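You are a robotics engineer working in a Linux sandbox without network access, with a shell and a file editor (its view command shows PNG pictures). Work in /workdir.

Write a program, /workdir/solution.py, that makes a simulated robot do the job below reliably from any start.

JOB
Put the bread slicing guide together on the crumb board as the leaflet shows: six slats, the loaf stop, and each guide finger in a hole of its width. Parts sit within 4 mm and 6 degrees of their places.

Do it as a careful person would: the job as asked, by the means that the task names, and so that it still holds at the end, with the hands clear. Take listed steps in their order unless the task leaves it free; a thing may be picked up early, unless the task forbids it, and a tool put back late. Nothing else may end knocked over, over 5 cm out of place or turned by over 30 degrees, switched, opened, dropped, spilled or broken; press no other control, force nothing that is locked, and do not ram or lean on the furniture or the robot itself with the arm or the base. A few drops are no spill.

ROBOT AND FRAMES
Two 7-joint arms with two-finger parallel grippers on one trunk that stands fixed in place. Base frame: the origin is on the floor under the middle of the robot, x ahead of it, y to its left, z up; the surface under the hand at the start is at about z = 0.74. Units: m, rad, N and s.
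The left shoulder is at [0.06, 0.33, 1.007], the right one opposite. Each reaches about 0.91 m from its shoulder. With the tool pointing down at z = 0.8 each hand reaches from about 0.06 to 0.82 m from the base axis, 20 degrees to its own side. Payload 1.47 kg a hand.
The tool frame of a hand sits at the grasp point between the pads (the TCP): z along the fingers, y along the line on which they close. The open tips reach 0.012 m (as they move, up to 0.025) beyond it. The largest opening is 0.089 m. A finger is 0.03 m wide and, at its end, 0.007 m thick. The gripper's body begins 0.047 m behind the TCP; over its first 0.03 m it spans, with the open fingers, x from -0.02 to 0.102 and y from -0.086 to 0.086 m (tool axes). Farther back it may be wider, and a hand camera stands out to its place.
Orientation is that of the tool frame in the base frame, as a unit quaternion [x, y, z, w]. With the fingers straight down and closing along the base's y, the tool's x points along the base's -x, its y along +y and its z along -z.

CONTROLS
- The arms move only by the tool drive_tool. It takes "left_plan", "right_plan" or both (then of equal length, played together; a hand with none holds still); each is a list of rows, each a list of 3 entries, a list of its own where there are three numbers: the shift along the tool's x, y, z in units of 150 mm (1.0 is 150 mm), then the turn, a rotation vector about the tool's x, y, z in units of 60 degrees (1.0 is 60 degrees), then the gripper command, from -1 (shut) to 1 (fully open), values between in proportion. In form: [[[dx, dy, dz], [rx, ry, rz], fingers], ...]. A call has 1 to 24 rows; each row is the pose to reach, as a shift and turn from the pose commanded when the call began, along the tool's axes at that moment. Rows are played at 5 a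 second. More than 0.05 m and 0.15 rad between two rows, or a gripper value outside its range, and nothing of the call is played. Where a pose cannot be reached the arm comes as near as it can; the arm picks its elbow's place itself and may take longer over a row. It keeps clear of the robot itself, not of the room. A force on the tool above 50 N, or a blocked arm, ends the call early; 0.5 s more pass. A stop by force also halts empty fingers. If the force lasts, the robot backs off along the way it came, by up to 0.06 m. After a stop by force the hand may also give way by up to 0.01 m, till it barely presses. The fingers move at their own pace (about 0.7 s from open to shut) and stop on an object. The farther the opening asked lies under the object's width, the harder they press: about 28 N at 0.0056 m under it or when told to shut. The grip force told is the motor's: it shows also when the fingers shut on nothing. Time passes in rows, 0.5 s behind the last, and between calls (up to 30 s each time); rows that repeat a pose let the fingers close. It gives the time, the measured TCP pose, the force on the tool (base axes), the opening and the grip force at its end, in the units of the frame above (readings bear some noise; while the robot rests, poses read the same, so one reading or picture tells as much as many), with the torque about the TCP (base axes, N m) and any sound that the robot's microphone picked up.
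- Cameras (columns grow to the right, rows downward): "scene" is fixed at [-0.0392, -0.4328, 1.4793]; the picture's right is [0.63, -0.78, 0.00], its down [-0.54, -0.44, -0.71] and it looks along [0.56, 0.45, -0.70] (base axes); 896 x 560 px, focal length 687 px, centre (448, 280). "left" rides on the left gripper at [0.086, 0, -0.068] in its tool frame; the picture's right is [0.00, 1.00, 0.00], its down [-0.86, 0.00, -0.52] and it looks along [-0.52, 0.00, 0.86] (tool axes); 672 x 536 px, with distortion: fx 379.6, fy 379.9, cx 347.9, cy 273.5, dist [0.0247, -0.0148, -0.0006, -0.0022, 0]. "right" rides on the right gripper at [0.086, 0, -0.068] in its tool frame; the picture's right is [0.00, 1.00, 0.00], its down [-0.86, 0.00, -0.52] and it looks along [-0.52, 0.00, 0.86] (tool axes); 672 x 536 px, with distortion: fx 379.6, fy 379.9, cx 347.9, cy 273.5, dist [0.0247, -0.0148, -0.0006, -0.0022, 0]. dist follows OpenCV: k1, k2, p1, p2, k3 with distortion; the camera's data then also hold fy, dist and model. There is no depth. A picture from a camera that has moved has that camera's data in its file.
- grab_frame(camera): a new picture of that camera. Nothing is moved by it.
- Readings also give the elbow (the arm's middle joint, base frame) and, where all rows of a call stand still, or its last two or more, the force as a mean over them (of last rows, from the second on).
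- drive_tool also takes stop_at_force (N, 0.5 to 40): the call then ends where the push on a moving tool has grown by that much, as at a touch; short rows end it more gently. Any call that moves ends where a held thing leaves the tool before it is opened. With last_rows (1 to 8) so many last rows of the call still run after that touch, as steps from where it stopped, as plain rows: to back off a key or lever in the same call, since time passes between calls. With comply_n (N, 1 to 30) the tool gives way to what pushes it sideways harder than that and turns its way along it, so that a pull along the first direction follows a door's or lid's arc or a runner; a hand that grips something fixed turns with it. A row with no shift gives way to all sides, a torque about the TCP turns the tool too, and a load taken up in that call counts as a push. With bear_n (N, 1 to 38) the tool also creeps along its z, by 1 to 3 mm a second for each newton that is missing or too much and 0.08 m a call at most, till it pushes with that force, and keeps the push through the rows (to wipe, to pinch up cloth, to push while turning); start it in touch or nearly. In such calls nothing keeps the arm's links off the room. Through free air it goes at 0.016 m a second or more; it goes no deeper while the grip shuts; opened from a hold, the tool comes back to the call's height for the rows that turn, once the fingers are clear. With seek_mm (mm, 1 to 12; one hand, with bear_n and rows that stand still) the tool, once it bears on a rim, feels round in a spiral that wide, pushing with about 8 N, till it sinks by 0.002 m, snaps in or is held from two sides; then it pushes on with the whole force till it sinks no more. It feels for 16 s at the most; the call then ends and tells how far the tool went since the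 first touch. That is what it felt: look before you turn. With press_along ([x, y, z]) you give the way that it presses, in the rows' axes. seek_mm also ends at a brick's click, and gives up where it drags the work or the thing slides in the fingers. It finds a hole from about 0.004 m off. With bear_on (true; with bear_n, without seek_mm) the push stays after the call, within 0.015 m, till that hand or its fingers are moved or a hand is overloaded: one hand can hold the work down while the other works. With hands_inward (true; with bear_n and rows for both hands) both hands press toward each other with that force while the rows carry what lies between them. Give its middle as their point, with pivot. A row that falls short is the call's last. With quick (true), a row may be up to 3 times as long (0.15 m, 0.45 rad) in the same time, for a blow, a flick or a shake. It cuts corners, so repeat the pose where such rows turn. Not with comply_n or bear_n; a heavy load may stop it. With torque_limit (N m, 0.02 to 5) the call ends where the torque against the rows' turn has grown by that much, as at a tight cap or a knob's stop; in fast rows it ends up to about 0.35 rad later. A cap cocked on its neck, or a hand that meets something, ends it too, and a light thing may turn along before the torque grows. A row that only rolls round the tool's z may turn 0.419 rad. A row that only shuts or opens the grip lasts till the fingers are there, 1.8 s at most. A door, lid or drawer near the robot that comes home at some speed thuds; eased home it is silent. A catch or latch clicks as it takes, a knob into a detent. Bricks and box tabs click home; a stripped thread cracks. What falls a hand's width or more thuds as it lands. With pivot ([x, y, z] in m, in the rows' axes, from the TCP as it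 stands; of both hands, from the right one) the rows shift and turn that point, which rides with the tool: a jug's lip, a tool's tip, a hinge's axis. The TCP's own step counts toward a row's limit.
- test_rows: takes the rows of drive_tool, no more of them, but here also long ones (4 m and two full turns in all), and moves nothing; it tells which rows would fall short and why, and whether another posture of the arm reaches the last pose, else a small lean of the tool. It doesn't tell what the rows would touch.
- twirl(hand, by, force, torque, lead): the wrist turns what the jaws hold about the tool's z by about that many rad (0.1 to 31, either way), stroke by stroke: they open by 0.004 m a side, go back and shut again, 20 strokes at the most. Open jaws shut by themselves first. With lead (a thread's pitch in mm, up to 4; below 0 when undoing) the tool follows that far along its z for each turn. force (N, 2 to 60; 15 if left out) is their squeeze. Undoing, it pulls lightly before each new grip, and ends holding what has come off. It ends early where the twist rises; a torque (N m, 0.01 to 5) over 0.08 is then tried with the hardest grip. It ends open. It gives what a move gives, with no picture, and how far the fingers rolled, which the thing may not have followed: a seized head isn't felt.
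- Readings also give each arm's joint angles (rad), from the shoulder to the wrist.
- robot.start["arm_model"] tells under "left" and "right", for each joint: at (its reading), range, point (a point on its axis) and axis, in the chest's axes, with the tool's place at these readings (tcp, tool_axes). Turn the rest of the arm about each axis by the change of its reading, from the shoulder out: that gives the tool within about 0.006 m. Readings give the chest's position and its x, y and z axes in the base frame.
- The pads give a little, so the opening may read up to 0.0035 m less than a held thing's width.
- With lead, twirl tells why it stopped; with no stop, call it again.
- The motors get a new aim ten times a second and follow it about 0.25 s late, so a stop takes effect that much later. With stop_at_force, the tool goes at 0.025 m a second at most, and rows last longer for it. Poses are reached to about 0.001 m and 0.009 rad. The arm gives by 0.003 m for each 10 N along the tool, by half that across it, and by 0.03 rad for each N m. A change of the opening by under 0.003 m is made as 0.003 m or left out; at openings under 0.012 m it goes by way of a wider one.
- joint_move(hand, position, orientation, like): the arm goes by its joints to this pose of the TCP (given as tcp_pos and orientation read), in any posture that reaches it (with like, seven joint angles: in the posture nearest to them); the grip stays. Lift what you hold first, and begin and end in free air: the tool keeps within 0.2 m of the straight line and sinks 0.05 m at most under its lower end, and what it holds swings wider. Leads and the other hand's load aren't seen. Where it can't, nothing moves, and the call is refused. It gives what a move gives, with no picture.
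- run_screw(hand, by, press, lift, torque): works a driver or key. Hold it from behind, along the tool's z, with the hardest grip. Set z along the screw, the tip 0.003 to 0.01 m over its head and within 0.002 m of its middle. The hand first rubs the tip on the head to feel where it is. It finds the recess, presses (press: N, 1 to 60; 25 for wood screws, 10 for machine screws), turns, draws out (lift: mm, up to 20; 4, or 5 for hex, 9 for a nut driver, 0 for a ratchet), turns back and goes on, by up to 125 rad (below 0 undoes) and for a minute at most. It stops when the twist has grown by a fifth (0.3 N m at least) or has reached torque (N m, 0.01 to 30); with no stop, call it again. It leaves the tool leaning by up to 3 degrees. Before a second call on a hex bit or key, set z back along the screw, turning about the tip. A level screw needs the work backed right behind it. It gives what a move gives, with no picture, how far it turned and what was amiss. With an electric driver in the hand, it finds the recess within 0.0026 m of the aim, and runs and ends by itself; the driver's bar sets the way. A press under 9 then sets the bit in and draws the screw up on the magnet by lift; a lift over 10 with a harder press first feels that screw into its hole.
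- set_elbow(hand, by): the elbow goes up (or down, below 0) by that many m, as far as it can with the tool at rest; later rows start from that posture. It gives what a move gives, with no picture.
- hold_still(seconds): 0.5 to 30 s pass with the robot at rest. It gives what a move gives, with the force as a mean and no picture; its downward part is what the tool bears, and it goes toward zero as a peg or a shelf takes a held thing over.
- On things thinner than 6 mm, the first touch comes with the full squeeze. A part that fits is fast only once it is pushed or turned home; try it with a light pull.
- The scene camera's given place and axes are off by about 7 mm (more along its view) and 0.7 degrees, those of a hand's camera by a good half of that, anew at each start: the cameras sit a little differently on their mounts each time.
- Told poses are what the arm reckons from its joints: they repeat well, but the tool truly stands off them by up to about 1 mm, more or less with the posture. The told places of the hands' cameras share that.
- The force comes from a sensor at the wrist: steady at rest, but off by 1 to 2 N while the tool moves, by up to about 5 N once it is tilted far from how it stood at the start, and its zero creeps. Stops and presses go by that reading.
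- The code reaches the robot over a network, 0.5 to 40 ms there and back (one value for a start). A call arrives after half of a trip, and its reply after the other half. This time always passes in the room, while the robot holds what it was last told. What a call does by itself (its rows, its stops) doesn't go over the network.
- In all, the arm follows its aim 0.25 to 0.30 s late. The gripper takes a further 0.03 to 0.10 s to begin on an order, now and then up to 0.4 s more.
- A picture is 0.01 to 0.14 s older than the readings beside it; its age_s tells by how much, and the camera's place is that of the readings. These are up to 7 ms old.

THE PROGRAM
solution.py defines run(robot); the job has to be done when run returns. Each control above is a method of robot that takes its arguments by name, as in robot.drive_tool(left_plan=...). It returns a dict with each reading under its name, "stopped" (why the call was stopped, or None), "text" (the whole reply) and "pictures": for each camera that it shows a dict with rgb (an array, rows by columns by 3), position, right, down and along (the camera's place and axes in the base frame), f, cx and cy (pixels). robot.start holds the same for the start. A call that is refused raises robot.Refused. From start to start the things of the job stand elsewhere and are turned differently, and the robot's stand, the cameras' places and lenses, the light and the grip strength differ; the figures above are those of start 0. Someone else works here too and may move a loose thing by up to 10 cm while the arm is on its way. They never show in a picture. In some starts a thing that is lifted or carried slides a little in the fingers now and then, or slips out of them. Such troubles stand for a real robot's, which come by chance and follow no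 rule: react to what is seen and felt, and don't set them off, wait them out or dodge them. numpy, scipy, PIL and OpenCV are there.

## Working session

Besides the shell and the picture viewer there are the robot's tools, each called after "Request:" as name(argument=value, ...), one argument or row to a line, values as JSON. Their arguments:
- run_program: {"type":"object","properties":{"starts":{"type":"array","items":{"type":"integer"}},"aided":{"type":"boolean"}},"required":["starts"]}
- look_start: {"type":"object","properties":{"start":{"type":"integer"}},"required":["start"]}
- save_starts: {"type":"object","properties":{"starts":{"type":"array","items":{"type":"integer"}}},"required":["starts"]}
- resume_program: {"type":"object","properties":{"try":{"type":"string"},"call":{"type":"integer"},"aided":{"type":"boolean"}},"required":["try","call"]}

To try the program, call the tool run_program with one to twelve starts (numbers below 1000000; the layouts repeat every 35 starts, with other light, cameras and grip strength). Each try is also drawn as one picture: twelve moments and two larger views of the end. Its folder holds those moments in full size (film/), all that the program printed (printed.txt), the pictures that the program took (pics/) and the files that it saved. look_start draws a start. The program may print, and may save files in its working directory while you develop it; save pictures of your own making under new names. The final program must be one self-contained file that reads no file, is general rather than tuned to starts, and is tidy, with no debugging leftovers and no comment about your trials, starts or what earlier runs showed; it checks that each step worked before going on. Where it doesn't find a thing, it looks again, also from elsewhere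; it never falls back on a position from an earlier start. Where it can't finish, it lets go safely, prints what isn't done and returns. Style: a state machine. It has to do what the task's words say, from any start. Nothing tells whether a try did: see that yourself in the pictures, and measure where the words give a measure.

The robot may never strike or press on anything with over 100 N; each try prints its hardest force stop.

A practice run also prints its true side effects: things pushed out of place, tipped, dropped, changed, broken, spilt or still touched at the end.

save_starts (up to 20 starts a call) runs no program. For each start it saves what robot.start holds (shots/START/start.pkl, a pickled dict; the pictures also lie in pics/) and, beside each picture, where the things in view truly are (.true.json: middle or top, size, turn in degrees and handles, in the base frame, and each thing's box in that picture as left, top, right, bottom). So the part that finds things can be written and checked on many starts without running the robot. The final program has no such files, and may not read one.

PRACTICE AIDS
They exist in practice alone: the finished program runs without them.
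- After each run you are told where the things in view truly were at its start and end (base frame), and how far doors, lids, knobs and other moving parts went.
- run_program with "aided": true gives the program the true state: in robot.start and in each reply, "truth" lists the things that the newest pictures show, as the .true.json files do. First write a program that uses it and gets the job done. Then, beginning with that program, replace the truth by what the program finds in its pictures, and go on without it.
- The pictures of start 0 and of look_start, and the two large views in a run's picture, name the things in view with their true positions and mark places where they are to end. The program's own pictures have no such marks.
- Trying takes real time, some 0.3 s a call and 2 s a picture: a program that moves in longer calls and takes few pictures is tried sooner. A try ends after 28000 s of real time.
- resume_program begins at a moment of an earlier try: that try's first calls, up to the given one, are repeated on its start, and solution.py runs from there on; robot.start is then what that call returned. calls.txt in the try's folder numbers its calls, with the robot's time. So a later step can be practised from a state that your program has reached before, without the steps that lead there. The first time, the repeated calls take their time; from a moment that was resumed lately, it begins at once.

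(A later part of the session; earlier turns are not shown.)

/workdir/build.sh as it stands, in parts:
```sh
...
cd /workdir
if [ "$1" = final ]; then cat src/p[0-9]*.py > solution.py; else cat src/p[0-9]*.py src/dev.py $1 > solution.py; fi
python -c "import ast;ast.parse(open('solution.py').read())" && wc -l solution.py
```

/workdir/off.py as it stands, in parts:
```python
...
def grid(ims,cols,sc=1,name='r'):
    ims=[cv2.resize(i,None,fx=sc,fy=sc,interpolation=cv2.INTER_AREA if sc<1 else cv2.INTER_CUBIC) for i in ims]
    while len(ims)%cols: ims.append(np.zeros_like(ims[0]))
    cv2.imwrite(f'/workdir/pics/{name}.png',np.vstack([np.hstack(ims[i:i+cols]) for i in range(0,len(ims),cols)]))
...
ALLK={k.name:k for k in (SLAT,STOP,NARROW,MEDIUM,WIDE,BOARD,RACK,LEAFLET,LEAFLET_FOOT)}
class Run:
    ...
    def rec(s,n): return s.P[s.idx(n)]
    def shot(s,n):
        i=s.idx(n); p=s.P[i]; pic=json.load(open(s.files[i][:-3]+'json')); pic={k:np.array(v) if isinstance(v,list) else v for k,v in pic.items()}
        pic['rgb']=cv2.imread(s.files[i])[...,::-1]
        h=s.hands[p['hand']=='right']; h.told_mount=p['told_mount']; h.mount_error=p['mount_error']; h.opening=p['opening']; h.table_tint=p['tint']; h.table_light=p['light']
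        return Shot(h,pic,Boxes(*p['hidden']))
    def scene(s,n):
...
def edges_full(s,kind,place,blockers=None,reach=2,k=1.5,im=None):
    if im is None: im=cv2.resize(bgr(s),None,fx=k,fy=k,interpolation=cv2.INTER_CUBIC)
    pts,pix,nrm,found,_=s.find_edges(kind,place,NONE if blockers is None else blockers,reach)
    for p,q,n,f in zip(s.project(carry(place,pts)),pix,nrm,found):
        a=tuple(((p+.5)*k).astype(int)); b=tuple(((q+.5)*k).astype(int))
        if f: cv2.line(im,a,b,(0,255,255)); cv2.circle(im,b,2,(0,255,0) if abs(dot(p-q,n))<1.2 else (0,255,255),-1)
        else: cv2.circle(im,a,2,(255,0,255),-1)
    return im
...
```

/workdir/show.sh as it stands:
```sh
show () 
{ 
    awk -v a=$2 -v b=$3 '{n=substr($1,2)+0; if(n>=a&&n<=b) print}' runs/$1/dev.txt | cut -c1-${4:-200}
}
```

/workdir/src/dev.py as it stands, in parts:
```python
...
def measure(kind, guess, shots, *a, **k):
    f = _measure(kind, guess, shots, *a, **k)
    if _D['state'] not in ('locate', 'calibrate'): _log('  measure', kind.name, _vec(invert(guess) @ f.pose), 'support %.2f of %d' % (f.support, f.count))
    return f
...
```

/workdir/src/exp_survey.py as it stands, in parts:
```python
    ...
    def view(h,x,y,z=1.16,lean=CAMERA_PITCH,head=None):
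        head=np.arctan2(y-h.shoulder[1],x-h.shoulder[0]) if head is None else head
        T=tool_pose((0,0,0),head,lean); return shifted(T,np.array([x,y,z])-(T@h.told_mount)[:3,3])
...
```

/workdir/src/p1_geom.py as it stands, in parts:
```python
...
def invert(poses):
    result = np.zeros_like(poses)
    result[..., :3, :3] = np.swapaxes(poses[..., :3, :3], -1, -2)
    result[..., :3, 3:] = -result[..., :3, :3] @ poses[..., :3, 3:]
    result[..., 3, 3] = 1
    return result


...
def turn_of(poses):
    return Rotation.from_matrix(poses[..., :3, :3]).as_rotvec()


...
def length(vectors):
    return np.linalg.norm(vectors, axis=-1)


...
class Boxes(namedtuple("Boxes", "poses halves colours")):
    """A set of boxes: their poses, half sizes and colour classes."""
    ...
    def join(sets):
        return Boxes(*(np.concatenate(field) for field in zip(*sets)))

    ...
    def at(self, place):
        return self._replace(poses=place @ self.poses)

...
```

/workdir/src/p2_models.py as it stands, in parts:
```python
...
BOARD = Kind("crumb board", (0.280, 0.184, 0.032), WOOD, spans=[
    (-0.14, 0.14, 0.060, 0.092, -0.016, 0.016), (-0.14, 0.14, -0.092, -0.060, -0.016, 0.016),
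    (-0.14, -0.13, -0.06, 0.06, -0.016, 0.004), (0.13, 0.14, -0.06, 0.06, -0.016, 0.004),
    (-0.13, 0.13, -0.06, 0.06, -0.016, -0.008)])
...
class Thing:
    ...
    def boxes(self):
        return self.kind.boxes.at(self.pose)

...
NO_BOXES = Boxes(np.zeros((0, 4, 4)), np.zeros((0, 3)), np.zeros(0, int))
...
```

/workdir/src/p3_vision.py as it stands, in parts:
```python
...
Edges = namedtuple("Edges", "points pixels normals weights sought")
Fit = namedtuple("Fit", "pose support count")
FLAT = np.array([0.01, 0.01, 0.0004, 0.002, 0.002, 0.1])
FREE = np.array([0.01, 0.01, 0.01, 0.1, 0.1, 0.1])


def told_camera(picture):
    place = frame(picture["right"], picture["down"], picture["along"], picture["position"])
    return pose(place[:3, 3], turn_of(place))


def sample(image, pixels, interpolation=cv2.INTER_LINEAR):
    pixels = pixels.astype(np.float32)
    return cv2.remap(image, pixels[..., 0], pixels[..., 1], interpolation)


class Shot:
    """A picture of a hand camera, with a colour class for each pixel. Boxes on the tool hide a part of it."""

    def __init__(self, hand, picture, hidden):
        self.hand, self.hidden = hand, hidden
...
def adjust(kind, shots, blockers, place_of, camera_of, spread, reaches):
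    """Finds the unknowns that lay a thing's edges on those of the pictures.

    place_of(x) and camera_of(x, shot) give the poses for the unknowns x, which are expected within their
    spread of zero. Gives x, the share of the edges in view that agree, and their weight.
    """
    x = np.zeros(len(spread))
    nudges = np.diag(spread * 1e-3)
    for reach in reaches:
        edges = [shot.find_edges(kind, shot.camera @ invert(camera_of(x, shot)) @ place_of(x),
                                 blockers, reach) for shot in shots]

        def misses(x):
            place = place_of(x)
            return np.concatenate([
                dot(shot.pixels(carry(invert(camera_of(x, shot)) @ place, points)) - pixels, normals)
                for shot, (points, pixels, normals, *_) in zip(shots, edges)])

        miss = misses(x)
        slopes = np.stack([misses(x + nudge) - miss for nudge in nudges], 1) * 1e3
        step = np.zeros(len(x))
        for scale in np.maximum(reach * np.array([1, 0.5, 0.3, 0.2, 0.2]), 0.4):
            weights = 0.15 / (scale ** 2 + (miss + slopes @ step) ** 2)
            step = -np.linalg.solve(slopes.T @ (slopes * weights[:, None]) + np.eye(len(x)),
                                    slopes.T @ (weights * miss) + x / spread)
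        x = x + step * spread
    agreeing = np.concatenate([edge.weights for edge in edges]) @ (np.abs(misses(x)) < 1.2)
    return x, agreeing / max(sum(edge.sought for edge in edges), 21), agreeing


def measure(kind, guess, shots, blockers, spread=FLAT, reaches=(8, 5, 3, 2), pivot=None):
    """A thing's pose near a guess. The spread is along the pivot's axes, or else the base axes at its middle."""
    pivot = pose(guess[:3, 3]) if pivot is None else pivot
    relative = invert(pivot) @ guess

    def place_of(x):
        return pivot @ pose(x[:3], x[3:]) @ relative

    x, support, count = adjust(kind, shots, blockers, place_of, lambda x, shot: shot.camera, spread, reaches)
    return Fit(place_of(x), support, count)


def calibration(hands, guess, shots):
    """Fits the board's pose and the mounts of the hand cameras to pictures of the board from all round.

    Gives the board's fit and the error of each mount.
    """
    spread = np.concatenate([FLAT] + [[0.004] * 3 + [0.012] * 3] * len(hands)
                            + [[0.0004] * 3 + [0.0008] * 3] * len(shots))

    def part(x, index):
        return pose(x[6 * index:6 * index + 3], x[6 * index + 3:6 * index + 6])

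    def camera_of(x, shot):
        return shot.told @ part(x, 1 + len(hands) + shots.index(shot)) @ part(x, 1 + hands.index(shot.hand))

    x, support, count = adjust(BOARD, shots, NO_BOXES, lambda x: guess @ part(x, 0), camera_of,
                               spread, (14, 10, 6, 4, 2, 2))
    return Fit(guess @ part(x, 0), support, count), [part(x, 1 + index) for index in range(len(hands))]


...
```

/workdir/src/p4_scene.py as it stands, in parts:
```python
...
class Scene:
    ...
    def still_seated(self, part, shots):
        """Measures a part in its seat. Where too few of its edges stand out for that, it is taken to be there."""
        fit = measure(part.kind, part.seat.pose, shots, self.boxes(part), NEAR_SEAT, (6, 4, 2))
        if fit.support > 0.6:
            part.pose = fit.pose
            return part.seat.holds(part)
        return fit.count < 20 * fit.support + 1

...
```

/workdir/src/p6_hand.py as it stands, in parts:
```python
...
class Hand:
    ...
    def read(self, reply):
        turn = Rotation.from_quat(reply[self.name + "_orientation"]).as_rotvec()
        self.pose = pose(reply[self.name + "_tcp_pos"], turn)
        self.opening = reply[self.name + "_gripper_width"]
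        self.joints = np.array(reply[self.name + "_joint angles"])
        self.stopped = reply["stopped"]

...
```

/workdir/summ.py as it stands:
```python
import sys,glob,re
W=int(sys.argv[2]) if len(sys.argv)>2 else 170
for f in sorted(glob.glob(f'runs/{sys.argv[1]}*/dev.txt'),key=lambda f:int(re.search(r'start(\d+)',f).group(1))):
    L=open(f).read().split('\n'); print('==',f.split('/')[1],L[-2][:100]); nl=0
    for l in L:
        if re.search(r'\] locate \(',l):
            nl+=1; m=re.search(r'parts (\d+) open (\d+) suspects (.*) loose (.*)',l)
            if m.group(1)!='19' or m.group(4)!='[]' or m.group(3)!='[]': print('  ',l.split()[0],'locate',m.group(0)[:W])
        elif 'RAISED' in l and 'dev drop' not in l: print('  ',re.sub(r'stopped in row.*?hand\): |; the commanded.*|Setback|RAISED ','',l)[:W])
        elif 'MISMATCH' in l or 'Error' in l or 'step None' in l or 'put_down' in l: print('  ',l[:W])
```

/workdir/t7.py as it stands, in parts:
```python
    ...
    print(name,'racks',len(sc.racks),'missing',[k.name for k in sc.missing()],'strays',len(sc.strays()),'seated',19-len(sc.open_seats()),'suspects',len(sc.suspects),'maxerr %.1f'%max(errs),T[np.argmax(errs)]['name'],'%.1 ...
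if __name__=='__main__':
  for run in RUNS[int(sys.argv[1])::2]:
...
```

```bash
cd /workdir && . ./show.sh; show 011_start13 355 420 210; echo ......; show 011_start13 805 870 210
```

```text
[355 420s]   feel: off goal [0.2 0.  9.5] force [ 0.2 -0.3  0.3] width 11.9
[356 421s] insert (0.0) 
[359 423s]   T held [-4.09 -0.09 47.84] believed [-3.52 -0.21 42.22] tilt 0
[359 423s]   measure loaf stop [-0.03 -0.08 -0.24 -0.27  0.07 -0.  ] support 0.91 of 30
[359 423s]   measure crumb board [0.05 0.04 0.1  0.03 0.04 0.01] support 1.00 of 263
[359 423s] carry (0.1) 
[362 425s]   T held [-4.27 -0.27 47.52] believed [-3.64 -0.23 42.44] tilt 0
[362 425s]   measure crumb board [-0.24 -0.2  -0.11  0.03  0.03  0.01] support 1.00 of 212
[362 425s] align (0.1) 
[363 427s]   feel: off goal [-0.1  0.3 28.7] force [ 0.1 -0.4 -1. ] width 11.9
[364 428s] insert (0.0) 
[367 430s]   T held [-3.85 -0.28 48.61] believed [-3.64 -0.23 42.44] tilt 0
[367 430s]   measure loaf stop [-0.03 -0.02 -0.17 -0.08  0.07  0.02] support 0.91 of 30
[367 430s]   measure crumb board [ 0.17  0.53  0.13  0.02  0.04 -0.01] support 1.00 of 259
[367 430s] carry (0.1) 
[370 432s]   T held [-3.81  0.15 47.71] believed [-3.69 -0.26 42.6 ] tilt 0
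[370 432s]   measure crumb board [ 0.13 -0.16  0.35  0.03  0.03  0.  ] support 1.00 of 212
[373 435s] align (0.1) 
[374 436s]   feel: off goal [-1.1 -0.4 28.4] force [-0.5 -0.9 -0.2] width 11.9
[375 437s] insert (0.0) 
[378 440s]   T held [-4.51 -0.37 48.32] believed [-3.69 -0.26 42.6 ] tilt 1
[378 440s]   measure loaf stop [ 0.01 -0.04 -0.04 -0.01 -0.04  0.01] support 0.82 of 27
[378 440s]   measure crumb board [-0.07 -0.25  0.23  0.02  0.03 -0.03] support 1.00 of 260
[378 440s] carry (0.1) 
[381 442s]   T held [-3.82  0.36 48.12] believed [-3.73 -0.25 42.63] tilt 1
[381 442s]   measure crumb board [-0.25  0.02  0.04  0.02  0.02  0.  ] support 1.00 of 215
[384 445s] align (0.1) 
[385 447s]   feel: off goal [0.2 0.4 9.4] force [-0.4 -0.3  1.1] width 11.9
[386 448s] insert (0.0) 
[386 448s] carry RAISED Setback('the loaf stop cannot be brought into its seat')
[387 449s] recover (0.0) 
[390 456s]   feel: off goal [ 1.6   0.2  59.59] force [ 0.  -0.6  0.1] width 11.9
[391 457s] put_down (0.0) 
[397 468s] withdraw (0.0) 
......
[806 972s]   shows 1.00
[806 972s] release (0.1) 
[806 972s] choose (0.3) right narrow guide finger [0.697, -0.218, 0.798] up[-0.0, 0.0, 1.0] -> step 5 [-85.0, -80.0, 2] lean 0 cost 0.58 open 32 grasp [-8.   -0.   51.42] skew 0
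[811 981s]   measure rack [ 0.32 -0.06  0.49  0.02  0.03  0.02] support 1.00 of 31
[811 981s]   measure narrow guide finger [-0.19  0.13  0.04 -0.05 -0.02 -0.15] support 0.98 of 36
[811 981s]   shows 1.00
[813 983s]   measure narrow guide finger [-0.1  -0.02 -0.01 -0.03 -0.01 -0.09] support 0.98 of 36
[813 983s]   shows 1.00
[813 983s] approach (0.2) 
[822 994s] grip (0.0) width 11.9 joints off [-0.26  0.04  0.38 -0.01 -0.27  0.02  0.15]
[826 1002s]   T held [ 8.34  0.12 50.45] believed [ 8.   -0.   51.42] tilt 0
[826 1002s]   measure narrow guide finger [-0.   -0.2   0.48 -0.08 -0.03 -0.01] support 1.00 of 29
[826 1002s]   measure crumb board [ 0.54 -4.62  0.09  0.01  0.   -0.25] support 0.56 of 62
[826 1002s] carry RAISED Setback('the crumb board is not where it was')
[827 1003s] recover (0.0) 
[828 1003s]   T held [ 8.99  0.26 50.45] believed [ 8.    0.2  50.94] tilt 0
[828 1003s]   measure narrow guide finger [ 0.12  0.01  0.14 -0.    0.06 -0.01] support 1.00 of 29
[828 1003s]   measure crumb board [ 2.13 -3.33  0.1   0.02  0.01 -1.4 ] support 0.72 of 67
[828 1003s] carry (0.1) 
[831 1006s]   T held [ 8.77 -0.65 50.86] believed [ 8.12  0.19 50.8 ] tilt 0
[831 1006s]   measure crumb board [-2.29  2.77 -0.21 -0.03 -0.03  1.79] support 0.93 of 25
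[834 1009s] align (0.1) 
[835 1011s]   feel: off goal [0.9 0.8 4.2] force [-1.2 -0.5  5.3] width 11.9
[835 1011s] insert (0.0) 
[839 1014s]   shows 1.00
[839 1014s] release (0.1) 
[839 1014s] choose (2.6) right narrow guide finger [0.643, -0.157, 0.798] up[0.0, -0.0, 1.0] -> step 5 [-101.0, -80.0, 2] lean 10 cost 1.00 open 32 grasp [-11.67  -0.    60.64] skew 0
[844 1026s]   measure rack [ 0.15  0.01  0.44 -0.01  0.01  0.01] support 1.00 of 31
[844 1026s]   measure narrow guide finger [-0.32  0.02  0.08  0.02 -0.03  0.05] support 0.98 of 35
[844 1026s]   shows 1.00
[846 1028s]   measure narrow guide finger [-0.02 -0.01 -0.04  0.01  0.    0.01] support 0.98 of 35
[846 1028s]   shows 1.00
[846 1028s] approach (0.2) 
[855 1039s]   stopped: stopped in row 2 (right hand): the held thing left the tool; the commanded pose is now the measured one
[855 1039s]   feel: off goal [ 0.   0.3 -0.2] force [-0.3  0.2 -0.4] width 0.0
[856 1040s] grip RAISED Setback('the narrow guide finger did not come along: None')
[857 1041s] recover (0.0) 
[863 1049s] withdraw (0.0) 
```

```bash
cd /workdir && . ./show.sh; show 011_start27 385 420 230; python summ.py 011 150 | sed -n 1,80p
```

```text
[390 528s]   measure loaf stop [ 0.3   0.74  0.05 -0.   -0.06 -0.22] support 0.85 of 26
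[390 528s]   shows 1.00
[393 531s]   measure loaf stop [-0.47 -0.04  0.07 -0.   -0.07  0.  ] support 0.93 of 28
[393 531s]   shows 1.00
[393 531s] approach (0.2) 
[400 539s] grip (0.0) width 12.0 joints off [-0.16  0.02  0.39  0.03  0.83 -0.14  0.07]
[403 543s]   T held [-23.41   0.52  38.38] believed [-23.37   0.    38.41] tilt 0
[403 543s]   measure loaf stop [-0.04  0.74  0.14  0.21  0.    0.14] support 0.96 of 22
[403 543s]   measure crumb board [-0.04  0.28  0.08  0.02 -0.01  0.15] support 1.00 of 129
[403 543s] carry (0.1) 
[406 546s]   T held [-23.37   0.08  38.47] believed [-22.88  -0.04  38.99] tilt 1
[406 546s]   measure crumb board [-0.07 -0.04 -0.06  0.    0.   -0.07] support 1.00 of 114
[409 549s] align (0.1) 
[410 551s]   feel: off goal [ 0.2 -0.2  4. ] force [-0.5  1.5  0.7] width 12.0
[410 551s] insert (0.0) 
[414 555s]   shows 1.00
[414 555s] release (0.1) 
[414 555s] choose (0.8) left wide guide finger [0.716, 0.331, 0.798] up[-0.0, 0.0, 1.0] -> step 4 [-18.0, 80.0, 2] lean 0 cost 0.22 open 32 grasp [ 0.   -0.   51.42] skew 0
[414 555s] approach RAISED Setback('no clear way was found for the left hand')
[415 557s] recover (0.0) 
[420 569s] withdraw (0.0) 
== 011_start3 [1361 1896s] report (0.0) open 0
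   [206 269s] grip ('the jaws did not close on the slat')
   [482 613s] align ('the right hand did not get there: it fell short')
   [484 616s] carry ('the right hand did not get there: it fell short')
   [489 620s] align ('the right hand did not get there: it fell short')
   [490 621s] carry ('the wide guide finger cannot be brought into its seat')
   [494 628s] put_down (0.1) 
   [549 702s]   T MISMATCH 39.1 board slat [0.588, -0.004, 0.766] yaw -90.0 tilt 0
   [549 702s]   T MISMATCH 38.5 board slat [0.588, -0.043, 0.766] yaw -90.0 tilt 0
   [549 locate parts 17 open 12 suspects [[0.587, -0.001, 0.772], [0.583, -0.045, 0.774]] loose ['wide guide finger [0.668, -0.033, 0.786] up[-1.0, 0.02, 0.0]', 'wid
   [613 809s]   T MISMATCH 38.9 board slat [0.588, -0.004, 0.766] yaw -90.0 tilt 0
   [613 809s]   T MISMATCH 38.5 board slat [0.588, -0.043, 0.766] yaw -90.0 tilt 0
   [613 locate parts 17 open 12 suspects [[0.593, -0.002, 0.774], [0.584, -0.045, 0.773]] loose ['wide guide finger [0.668, -0.034, 0.784] up[-1.0, 0.02, -0.0]', 'wi
   [677 929s]   T MISMATCH 39.0 board slat [0.588, -0.004, 0.766] yaw -90.0 tilt 0
   [677 929s]   T MISMATCH 38.5 board slat [0.588, -0.043, 0.766] yaw -90.0 tilt 0
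   [677 locate parts 17 open 12 suspects [[0.588, -0.001, 0.771], [0.583, -0.045, 0.773]] loose ['wide guide finger [0.671, -0.034, 0.785] up[0.97, -0.23, 0.0]', 'wi
   [741 1040s]   T MISMATCH 38.9 board slat [0.588, -0.004, 0.766] yaw -90.0 tilt 0
   [741 1040s]   T MISMATCH 38.6 board slat [0.588, -0.043, 0.766] yaw -90.0 tilt 0
   [741 locate parts 17 open 12 suspects [[0.588, 0.001, 0.761], [0.594, -0.044, 0.772], [0.594, -0.003, 0.773]] loose ['wide guide finger [0.668, -0.034, 0.785] up[
   [741 1040s] choose (0.3) right wide guide finger [0.668, -0.034, 0.785] up[-1.0, 0.05, -0.0] -> step None [480.0, 200.0, 2] lean 60 cost 0.96 open 72 
   [770 1095s] choose (0.1) right wide guide finger [0.606, -0.037, 0.777] up[0.04, 1.0, -0.01] -> step None [560.0, 200.0, 2] lean 50 cost 1.08 open 35 
   [781 1111s] grip ('the hand met something on its way to the wide guide finger')
   [858 1230s]   T MISMATCH 38.5 board slat [0.588, -0.043, 0.766] yaw -90.0 tilt 0
   [858 locate parts 18 open 11 suspects [[0.594, -0.043, 0.771]] loose ['wide guide finger [0.481, 0.202, 0.793] up[-0.0, 0.0, -1.0]', 'wide guide finger [0.605, -0
   [858 1230s] choose (0.1) right wide guide finger [0.605, -0.037, 0.778] up[0.02, 1.0, 0.01] -> step None [560.0, 200.0, 2] lean 30 cost 2.05 open 56 g
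   [891 1300s] choose ('no way was found to bring the next part to its seat')
   [952 locate parts 19 open 10 suspects [] loose ['wide guide finger [0.56, 0.201, 0.793] up[-0.0, -0.0, 1.0]', 'wide guide finger [0.481, 0.202, 0.793] up[0.0, 0.0
== 011_start7 [927 1224s] report (0.0) open 0
   [105 148s] carry ('the left hand did not get there: the held thing left the tool
   [179 252s] carry ('the left hand did not get there: the held thing left the tool
   [235 locate parts 19 open 18 suspects [] loose ['slat [0.441, -0.2, 0.752] up[1.0, 0.0, -0.0]']
   [359 488s] choose (126.5) right slat [0.441, -0.2, 0.752] up[1.0, 0.0, -0.0] -> step None [480.0, -88.0, 0] lean 40 cost 0.43 open 32 grasp [28.42 -0.
== 011_start9 [718 891s] report (0.0) open 0
== 011_start11 [1013 1380s] report (0.0) open 0
   [247 313s] carry ('the slat cannot be made out in the hand')
   [251 322s] put_down (0.0) 
   [676 861s] choose (0.6) right medium guide finger [0.768, -0.418, 0.798] up[0.0, 0.0, 1.0] -> step None [520.0, -40.0, 2] lean 10 cost 0.42 open 38 gr
   [792 1003s] carry ('the right hand did not get there: the held thing left the tool
   [848 locate parts 19 open 1 suspects [] loose ['narrow guide finger [0.655, -0.273, 0.746] up[-0.0, 1.0, 0.0]']
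   [848 1077s] choose (4.9) right narrow guide finger [0.655, -0.273, 0.746] up[-0.0, 1.0, 0.0] -> step None [520.0, -40.0, 2] lean 50 cost 1.78 open 72 
   [868 1115s] carry ('no place was found for the narrow guide finger in the right hand')
   [869 1146s] carry ('no clear way was found for the right hand')
   [870 1147s] carry ('no clear way was found for the right hand')
   [871 1148s] carry ('the narrow guide finger cannot be brought into its seat')
   [874 1183s] put_down (34.2) 
   [929 locate parts 19 open 1 suspects [] loose ['narrow guide finger [0.519, -0.04, 0.792] up[0.0, -0.0, 1.0]']
== 011_start13 [996 1221s] report (0.0) open 0
   [386 448s] carry ('the loaf stop cannot be brought into its seat')
   [391 457s] put_down (0.0) 
   [826 1002s] carry ('the crumb board is not where it was')
   [856 1040s] grip ('the narrow guide finger did not come along: None')
== 011_start27 [1009 1303s] report (0.0) open 0
   [95 138s] approach ('the slat is not where it was')
   [234 320s] carry ('the left hand did not get there: the held thing left the tool
   [414 555s] approach ('no clear way was found for the left hand')
   [754 976s] choose (0.5) right medium guide finger [0.788, -0.283, 0.799] up[0.0, -0.0, 1.0] -> step None [520.0, -160.0, 2] lean 10 cost 0.46 open 38 
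   [823 1062s] choose (1.1) right medium guide finger [0.785, -0.164, 0.798] up[0.0, -0.0, 1.0] -> step None [520.0, -160.0, 2] lean 10 cost 0.52 open 38
```

```bash
cd /workdir && . ./show.sh; show 011_start13 318 356 210; cat > t17.py <<'E'
exec(open('off.py').read())
R=Run('011_start13')
ims=[]
for n in [p['n'] for p in R.P if 335<=p['n']<=381]:
    s=R.shot(n); r=R.rec(n); 
    if r['load'] and r['state']=='carry':
        k=ALLK[r['load'][0]]
        ims.append(edges_full(s,k,s.tool@r['load'][1],R.scene(n).boxes(),3,1)); print(n)
grid(ims[:4],2,1)
E
python t17.py
```

```text
[318 383s]   measure loaf stop [-0.04 -0.29 -0.1   0.    0.02  0.02] support 0.97 of 42
[318 383s]   shows 1.00
[318 383s] approach (0.1) 
[325 391s] grip (0.0) width 11.9 joints off [-0.09  0.01  0.24  0.01 -0.06 -0.01  0.07]
[328 395s]   T held [-2.97 -0.37 41.12] believed [-2.88  0.   41.27] tilt 0
[328 395s]   measure loaf stop [-0.38 -0.28 -0.36 -0.18  0.2  -0.02] support 0.97 of 33
[328 395s]   measure crumb board [-0.23 -0.51  0.18 -0.01 -0.    0.04] support 1.00 of 257
[328 395s] carry (0.1) 
[331 398s]   T held [-2.98  0.03 41.13] believed [-3.23 -0.38 41.58] tilt 0
[331 398s]   measure crumb board [-0.12  0.21 -0.1   0.03  0.03 -0.1 ] support 1.00 of 212
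[334 400s] align (0.1) 
[335 402s]   feel: off goal [-0.3  0.1 23.2] force [-0.2 -0.5 -0.2] width 11.9
[336 403s] insert (0.0) 
[339 405s]   T held [-2.23 -0.23 41.25] believed [-3.23 -0.38 41.58] tilt 0
[339 405s]   measure loaf stop [-0.08  0.04 -0.24  0.22  0.04 -0.01] support 1.00 of 34
[339 405s]   measure crumb board [0.11 0.46 0.04 0.02 0.04 0.01] support 1.00 of 259
[339 405s] carry (0.1) 
[342 407s]   T held [-3.94  0.06 48.67] believed [-3.23 -0.46 41.82] tilt 0
[342 407s]   measure crumb board [ 0.31 -0.16  0.12  0.01  0.04 -0.  ] support 1.00 of 212
[345 410s] align (0.1) 
[346 411s]   feel: off goal [-1.1  0.2 29.5] force [ 0.3 -0.5 -0.5] width 11.9
[347 412s] insert (0.0) 
[350 415s]   T held [-4.38 -0.15 48.67] believed [-3.23 -0.46 41.82] tilt 0
[350 415s]   measure loaf stop [ 0.25 -0.21 -0.44 -0.23  0.15 -0.03] support 0.88 of 29
[350 415s]   measure crumb board [-0.2   0.03  0.17 -0.    0.   -0.01] support 0.98 of 254
[350 415s] carry (0.1) 
[353 417s]   T held [-3.42  0.19 48.35] believed [-3.52 -0.21 42.22] tilt 0
[353 417s]   measure crumb board [-0.08 -0.14  0.07  0.03  0.04  0.  ] support 1.00 of 211
[354 418s] align (0.1) 
[355 420s]   feel: off goal [0.2 0.  9.5] force [ 0.2 -0.3  0.3] width 11.9
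[356 421s] insert (0.0) 
339
350
359
367
378
```

View /workdir/pics/r.png

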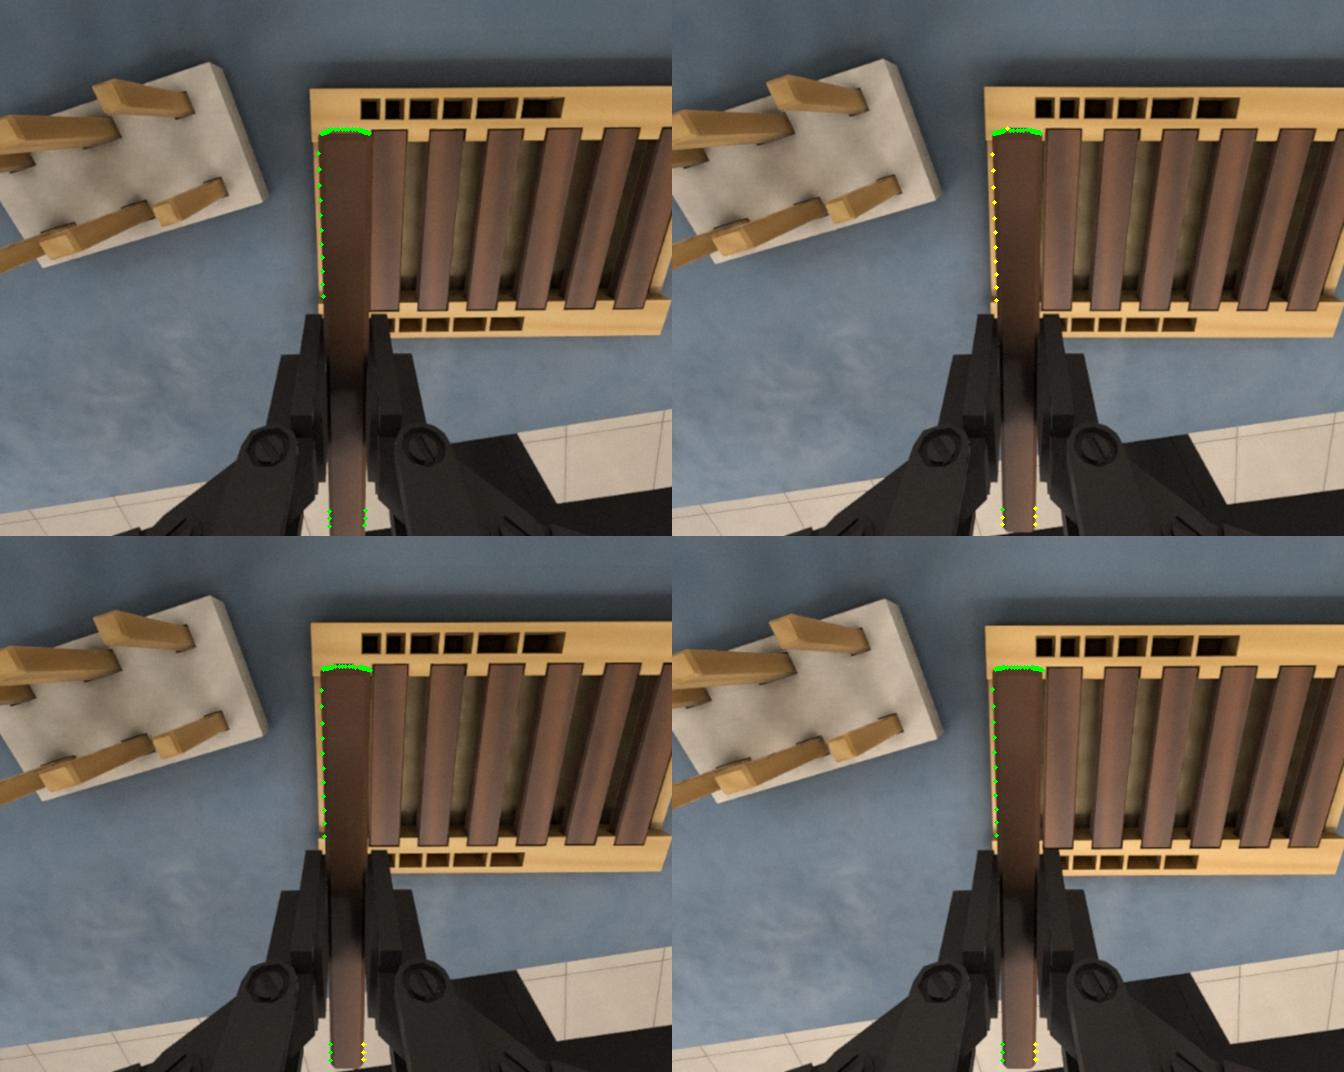

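```bash
cd /workdir && . ./show.sh; show 011_start11 848 875 230; cat > t18.py <<'E'
exec(open('off.py').read())
R=Run('011_start13')
ims=[]
for n in (826,828,831):
    s=R.shot(n); r=R.rec(n); sc=R.scene(826); k=ALLK[r['load'][0]]
    bl=Boxes.join([sc.boxes(sc.board),k.boxes.at(s.tool@r['load'][1])])
    for reaches in ((3,2),(5,3,2),(8,5,3,2)):
        f=measure(BOARD,sc.board.pose,[s],bl,FLAT,reaches); d=invert(sc.board.pose)@f.pose
        print(n,reaches,d[:3,3]*1e3,np.degrees(turn_of(d)),f.support,f.count)
    ims.append(edges_full(s,BOARD,sc.board.pose,bl,8,1))
R=Run('011_start11')
s=R.shot(868); r=R.rec(868); k=ALLK[r['load'][0]]
ims.append(edges_full(s,k,s.tool@r['load'][1],None,6,1))
grid(ims,2,1)
E
python t18.py
```

```text
[848 1077s] look_closely (0.5) 
[848 1077s] locate (8.3) board [645.4  -53.52 755.73   0.04  -0.09 -90.55] parts 19 open 1 suspects [] loose ['narrow guide finger [0.655, -0.273, 0.746] up[-0.0, 1.0, 0.0]']
[848 1077s] choose (4.9) right narrow guide finger [0.655, -0.273, 0.746] up[-0.0, 1.0, 0.0] -> step None [520.0, -40.0, 2] lean 50 cost 1.78 open 72 grasp [ 0.   25.09 54.01] skew 0
[852 1095s]   measure narrow guide finger [-0.22 -0.01 -0.31 -0.   -0.14 -0.  ] support 0.97 of 35
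[852 1095s]   shows 1.00
[855 1098s]   measure narrow guide finger [ 0.19 -0.01  2.9   0.01  0.07 -0.  ] support 1.00 of 36
[855 1098s]   shows 1.00
[855 1098s] approach (0.2) 
[864 1108s] grip (0.0) width 11.9 joints off [-0.12  0.    0.15  0.01  0.84 -0.06  0.05]
[868 1115s]   T held [-23.82  -0.42  51.82] believed [-25.25  -0.    53.93] tilt 0
[868 1115s]   measure narrow guide finger [ 0.37  0.32 -0.03  0.11 -0.12  0.03] support 0.67 of 14
[868 1115s]   measure narrow guide finger [ 0.27  0.88  1.09 -0.42 -0.09  0.02] support 0.67 of 14
[868 1115s]   measure narrow guide finger [ 0.93 -0.98  4.15 -2.58 -0.27  0.06] support 1.00 of 22
[868 1115s]   measure narrow guide finger [ 0.53 -0.15  2.02 -2.97 -0.17  0.04] support 0.98 of 21
[868 1115s]   measure narrow guide finger [ 0.22  0.81  0.7  -3.41 -0.07  0.02] support 0.94 of 20
[868 1115s]   measure narrow guide finger [-0.03  1.53 -2.48 -3.79  0.   -0.  ] support 0.94 of 20
[868 1115s]   measure narrow guide finger [ 0.57  0.61  2.17 -1.55 -0.2   0.05] support 0.68 of 15
[868 1115s]   measure narrow guide finger [ 0.45  0.77  1.78 -1.01 -0.16  0.04] support 0.71 of 15
[868 1115s]   measure narrow guide finger [ 0.27  0.88  1.09 -0.42 -0.09  0.02] support 0.67 of 14
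[868 1115s]   measure narrow guide finger [ 0.08  0.89  0.17  0.24 -0.03  0.01] support 0.62 of 13
[868 1115s]   measure narrow guide finger [-0.12  0.77 -1.    1.04  0.04 -0.01] support 0.52 of 11
[868 1115s]   measure narrow guide finger [ 0.    1.42 -0.56  1.14  0.    0.  ] support 0.33 of 7
[868 1115s]   measure narrow guide finger [ 0.    1.79 -0.75  1.5   0.    0.  ] support 0.33 of 7
[868 1115s]   measure narrow guide finger [-0.    2.16 -0.94  1.83 -0.   -0.  ] support 0.33 of 7
[868 1115s]   measure narrow guide finger [-0.    2.7  -1.13  1.99 -0.   -0.01] support 0.57 of 12
[868 1115s] carry RAISED Setback('no place was found for the narrow guide finger in the right hand')
[869 1146s] recover (0.0) 
[869 1146s] carry RAISED Setback('no clear way was found for the right hand')
[870 1147s] recover (0.0) 
[870 1147s] carry RAISED Setback('no clear way was found for the right hand')
[871 1148s] recover (0.0) 
[871 1148s] carry RAISED Setback('the narrow guide finger cannot be brought into its seat')
[872 1149s] recover (0.0) 
[873 1182s]   feel: off goal [-0.8   0.2  74.69] force [ 0.  -2.7 -2. ] width 11.9
[874 1183s] put_down (34.2) 
826 (3, 2) [-0.2376 -0.4292 -0.3573] [-0.0513 -0.0306  0.2783] 1.0000000000000002 68.0
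826 (5, 3, 2) [-0.2498 -0.4294 -0.3523] [-0.0489 -0.0324  0.2757] 1.0000000000000002 69.0
826 (8, 5, 3, 2) [ 1.0982 -1.9166 -0.0309] [-0.0143 -0.0288 -0.5973] 0.8189020939445388 76.1578947368421
828 (3, 2) [-0.0163 -0.6556 -0.3045] [-0.036  -0.0229  0.2216] 0.9969924812030077 69.78947368421052
828 (5, 3, 2) [ 0.0012 -0.7042 -0.2806] [-0.0311 -0.0234  0.2066] 0.9943859649122807 74.57894736842104
828 (8, 5, 3, 2) [ 1.5764 -2.4931  0.0311] [ 0.0017 -0.0172 -0.8483] 0.7773684210526315 77.73684210526315
831 (3, 2) [-0.1573 -0.4905 -0.2867] [-0.0284 -0.043   0.5295] 0.7272727272727277 16.000000000000007
831 (5, 3, 2) [-0.0745 -0.5103 -0.3844] [-0.0369 -0.0471  0.5575] 0.8571428571428571 18.0
831 (8, 5, 3, 2) [-0.0821 -0.508  -0.3856] [-0.0369 -0.047   0.5616] 0.8571428571428571 18.0
```

View /workdir/pics/r.png

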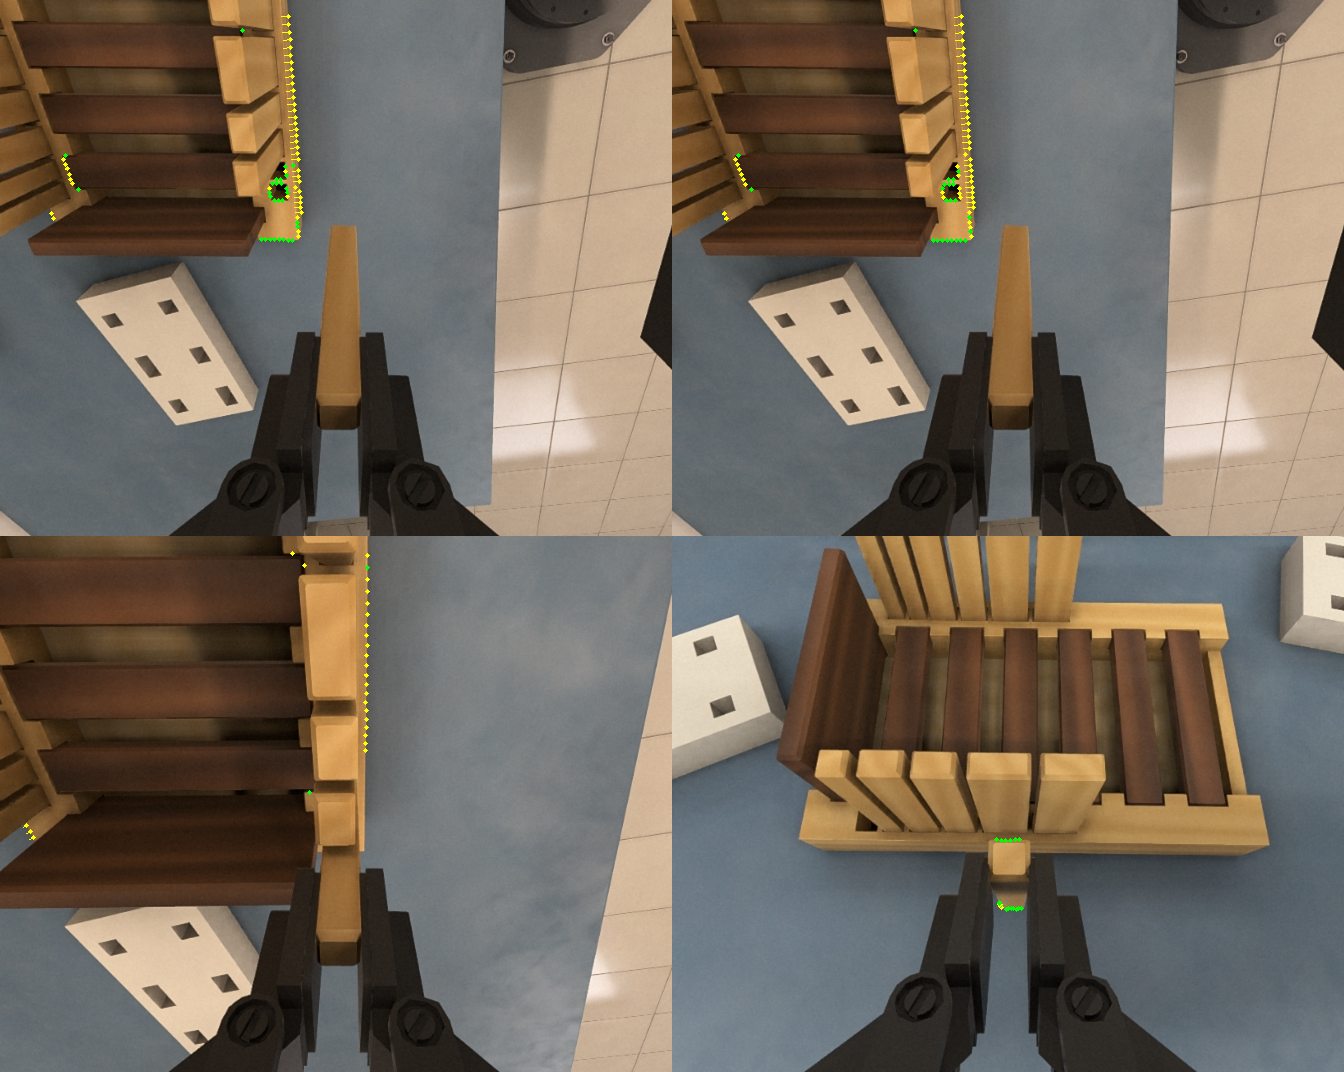

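```bash
cd /workdir && python - <<'E'
import re
p='src/p3_vision.py'; s=open(p).read()
s=s.replace('''Fit = namedtuple("Fit", "pose support count")
FLAT = np.array([0.01, 0.01, 0.0004, 0.002, 0.002, 0.1])
FREE = np.array([0.01, 0.01, 0.01, 0.1, 0.1, 0.1])

''','''FLAT = np.array([0.01, 0.01, 0.0004, 0.002, 0.002, 0.1])
FREE = np.array([0.01, 0.01, 0.01, 0.1, 0.1, 0.1])
ENOUGH_EDGES = 21


class Fit(namedtuple("Fit", "pose agreeing sought")):
    """A measured pose, with the weight of the edges that agree with it and of all that should be in view."""

    @property
    def share(self):
        return self.agreeing / max(self.sought, 1)

    @property
    def support(self):
        """Like the share, but less where few edges are in view."""
        return self.agreeing / max(self.sought, ENOUGH_EDGES)

''')
s=s.replace('''spread of zero. Gives x, the share of the edges in view that agree, and their weight.''','''spread of zero. Gives x and the fit.''')
s=s.replace('''    return x, agreeing / max(sum(edge.sought for edge in edges), 21), agreeing
''','''    return x, Fit(place_of(x), agreeing, sum(edge.sought for edge in edges))
''')
s=s.replace('''    x, support, count = adjust(kind, shots, blockers, place_of, lambda x, shot: shot.camera, spread, reaches)
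    return Fit(place_of(x), support, count)
''','''    return adjust(kind, shots, blockers, place_of, lambda x, shot: shot.camera, spread, reaches)[1]
''')
s=s.replace('''    x, support, count = adjust(BOARD, shots, NO_BOXES, lambda x: guess @ part(x, 0), camera_of,
                               spread, (14, 10, 6, 4, 2, 2))
    return Fit(guess @ part(x, 0), support, count), [part(x, 1 + index) for index in range(len(hands))]
''','''    x, fit = adjust(BOARD, shots, NO_BOXES, lambda x: guess @ part(x, 0), camera_of, spread, (14, 10, 6, 4, 2, 2))
    return fit, [part(x, 1 + index) for index in range(len(hands))]
''')
open(p,'w').write(s)
p='src/p4_scene.py'; s=open(p).read()
s=s.replace("return fit.count < 20 * fit.support + 1","return fit.sought < ENOUGH_EDGES")
open(p,'w').write(s)
p='src/dev.py'; s=open(p).read()
s=s.replace("'support %.2f of %d' % (f.support, f.count)","'support %.2f (%d of %d)' % (f.support, f.agreeing, f.sought)")
open(p,'w').write(s)
E
ls runs | tr '\n' ' '; cat slides.py; cat > t19.py <<'E'
exec(open('off.py').read())
import multiprocessing as mp
SP=dict(tight=(np.array([0.001,0.0005,0.001,0.005,0.012,0.005]),(6,4,2)),
        slid=(np.array([0.006,0.0005,0.006,0.005,0.1,0.005]),(24,12,6,3,2)),
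        slid2=(np.array([0.005,0.0005,0.005,0.025,0.08,0.025]),(12,6,3,2)),
        slid3=(np.array([0.005,0.0005,0.005,0.025,0.08,0.025]),(24,12,6,3,2)))
def work(run):
    R=Run(run); out=[]
    for p in R.P:
        if p['state']!='carry' or not p['load'] or not p['truth']: continue
        s=R.shot(p['n']); k=ALLK[p['load'][0]]; G=s.tool@p['load'][1]
        t=min((t for t in p['truth'] if t['name'].replace('board slat','slat')==k.name),key=lambda t:length(G[:3,3]-t['centre']),default=None)
        if t is None or length(G[:3,3]-t['centre'])>.04: continue
        bl=R.scene(p['n']).boxes(); r=dict(run=run,n=p['n'],kind=k.name,true=np.array(t['centre']),G=G,tool=s.tool,tilt=t.get('tilt'))
        for name,(sp,re) in SP.items(): r[name]=tuple(measure(k,G,[s],bl,sp,re,s.tool))
        out.append(r)
    return out
if __name__=='__main__':
    runs=[d.split('/')[1] for d in sorted(glob.glob('runs/011*')+glob.glob('runs/009*')+glob.glob('runs/010*'))]
    with mp.Pool(2) as P: res=sum(P.map(work,runs),[])
    pickle.dump(res,open('inhand.pkl','wb')); print(len(res))
E
time python t19.py
```

```text
002_start1 004_start0 005_start0 006_start1 006_start3 007_start11 007_start14 007_start16 007_start19 007_start23 007_start26 007_start29 007_start33 007_start5 007_start6 008_start0 008_start1 009_start1 009_start10 009_start11 009_start12 009_start13 009_start2 009_start3 009_start4 009_start5 009_start6 009_start7 009_start8 010_start11 010_start13 010_start27 010_start3 010_start7 010_start9 011_start11 011_start13 011_start27 011_start3 011_start7 011_start9 012_start3 import re,sys,glob,numpy as np
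for f in sorted(glob.glob(f'runs/{sys.argv[1]}_start*/dev.txt'),key=lambda f:int(f.split('start')[1].split('/')[0])):
    out=[];cur=None;first=None
    for l in open(f):
        if 'choose' in l and ' at ' in l and 'open None' not in l: cur=l.split(') ')[1].split(' at ')[0]; first=None
        m=re.search(r'T held \[(.*?)\] believed \[(.*?)\] tilt (\S+)',l)
        if m:
            a,b=(np.array(x.split(),float) for x in m.groups()[:2])
            if first is None: first=b; last=b
            if np.abs(a-last).max()>1.8: out.append(f"{l.split(']')[0]}] {cur} d={(a-last).round(1)} tilt {m.group(3)}"); last=a
    print(f.split('/')[1],len(out)); [print('    ',o) for o in out[:7]]
360
real	0m15.816s
user	0m26.294s
sys	0m1.574s
```

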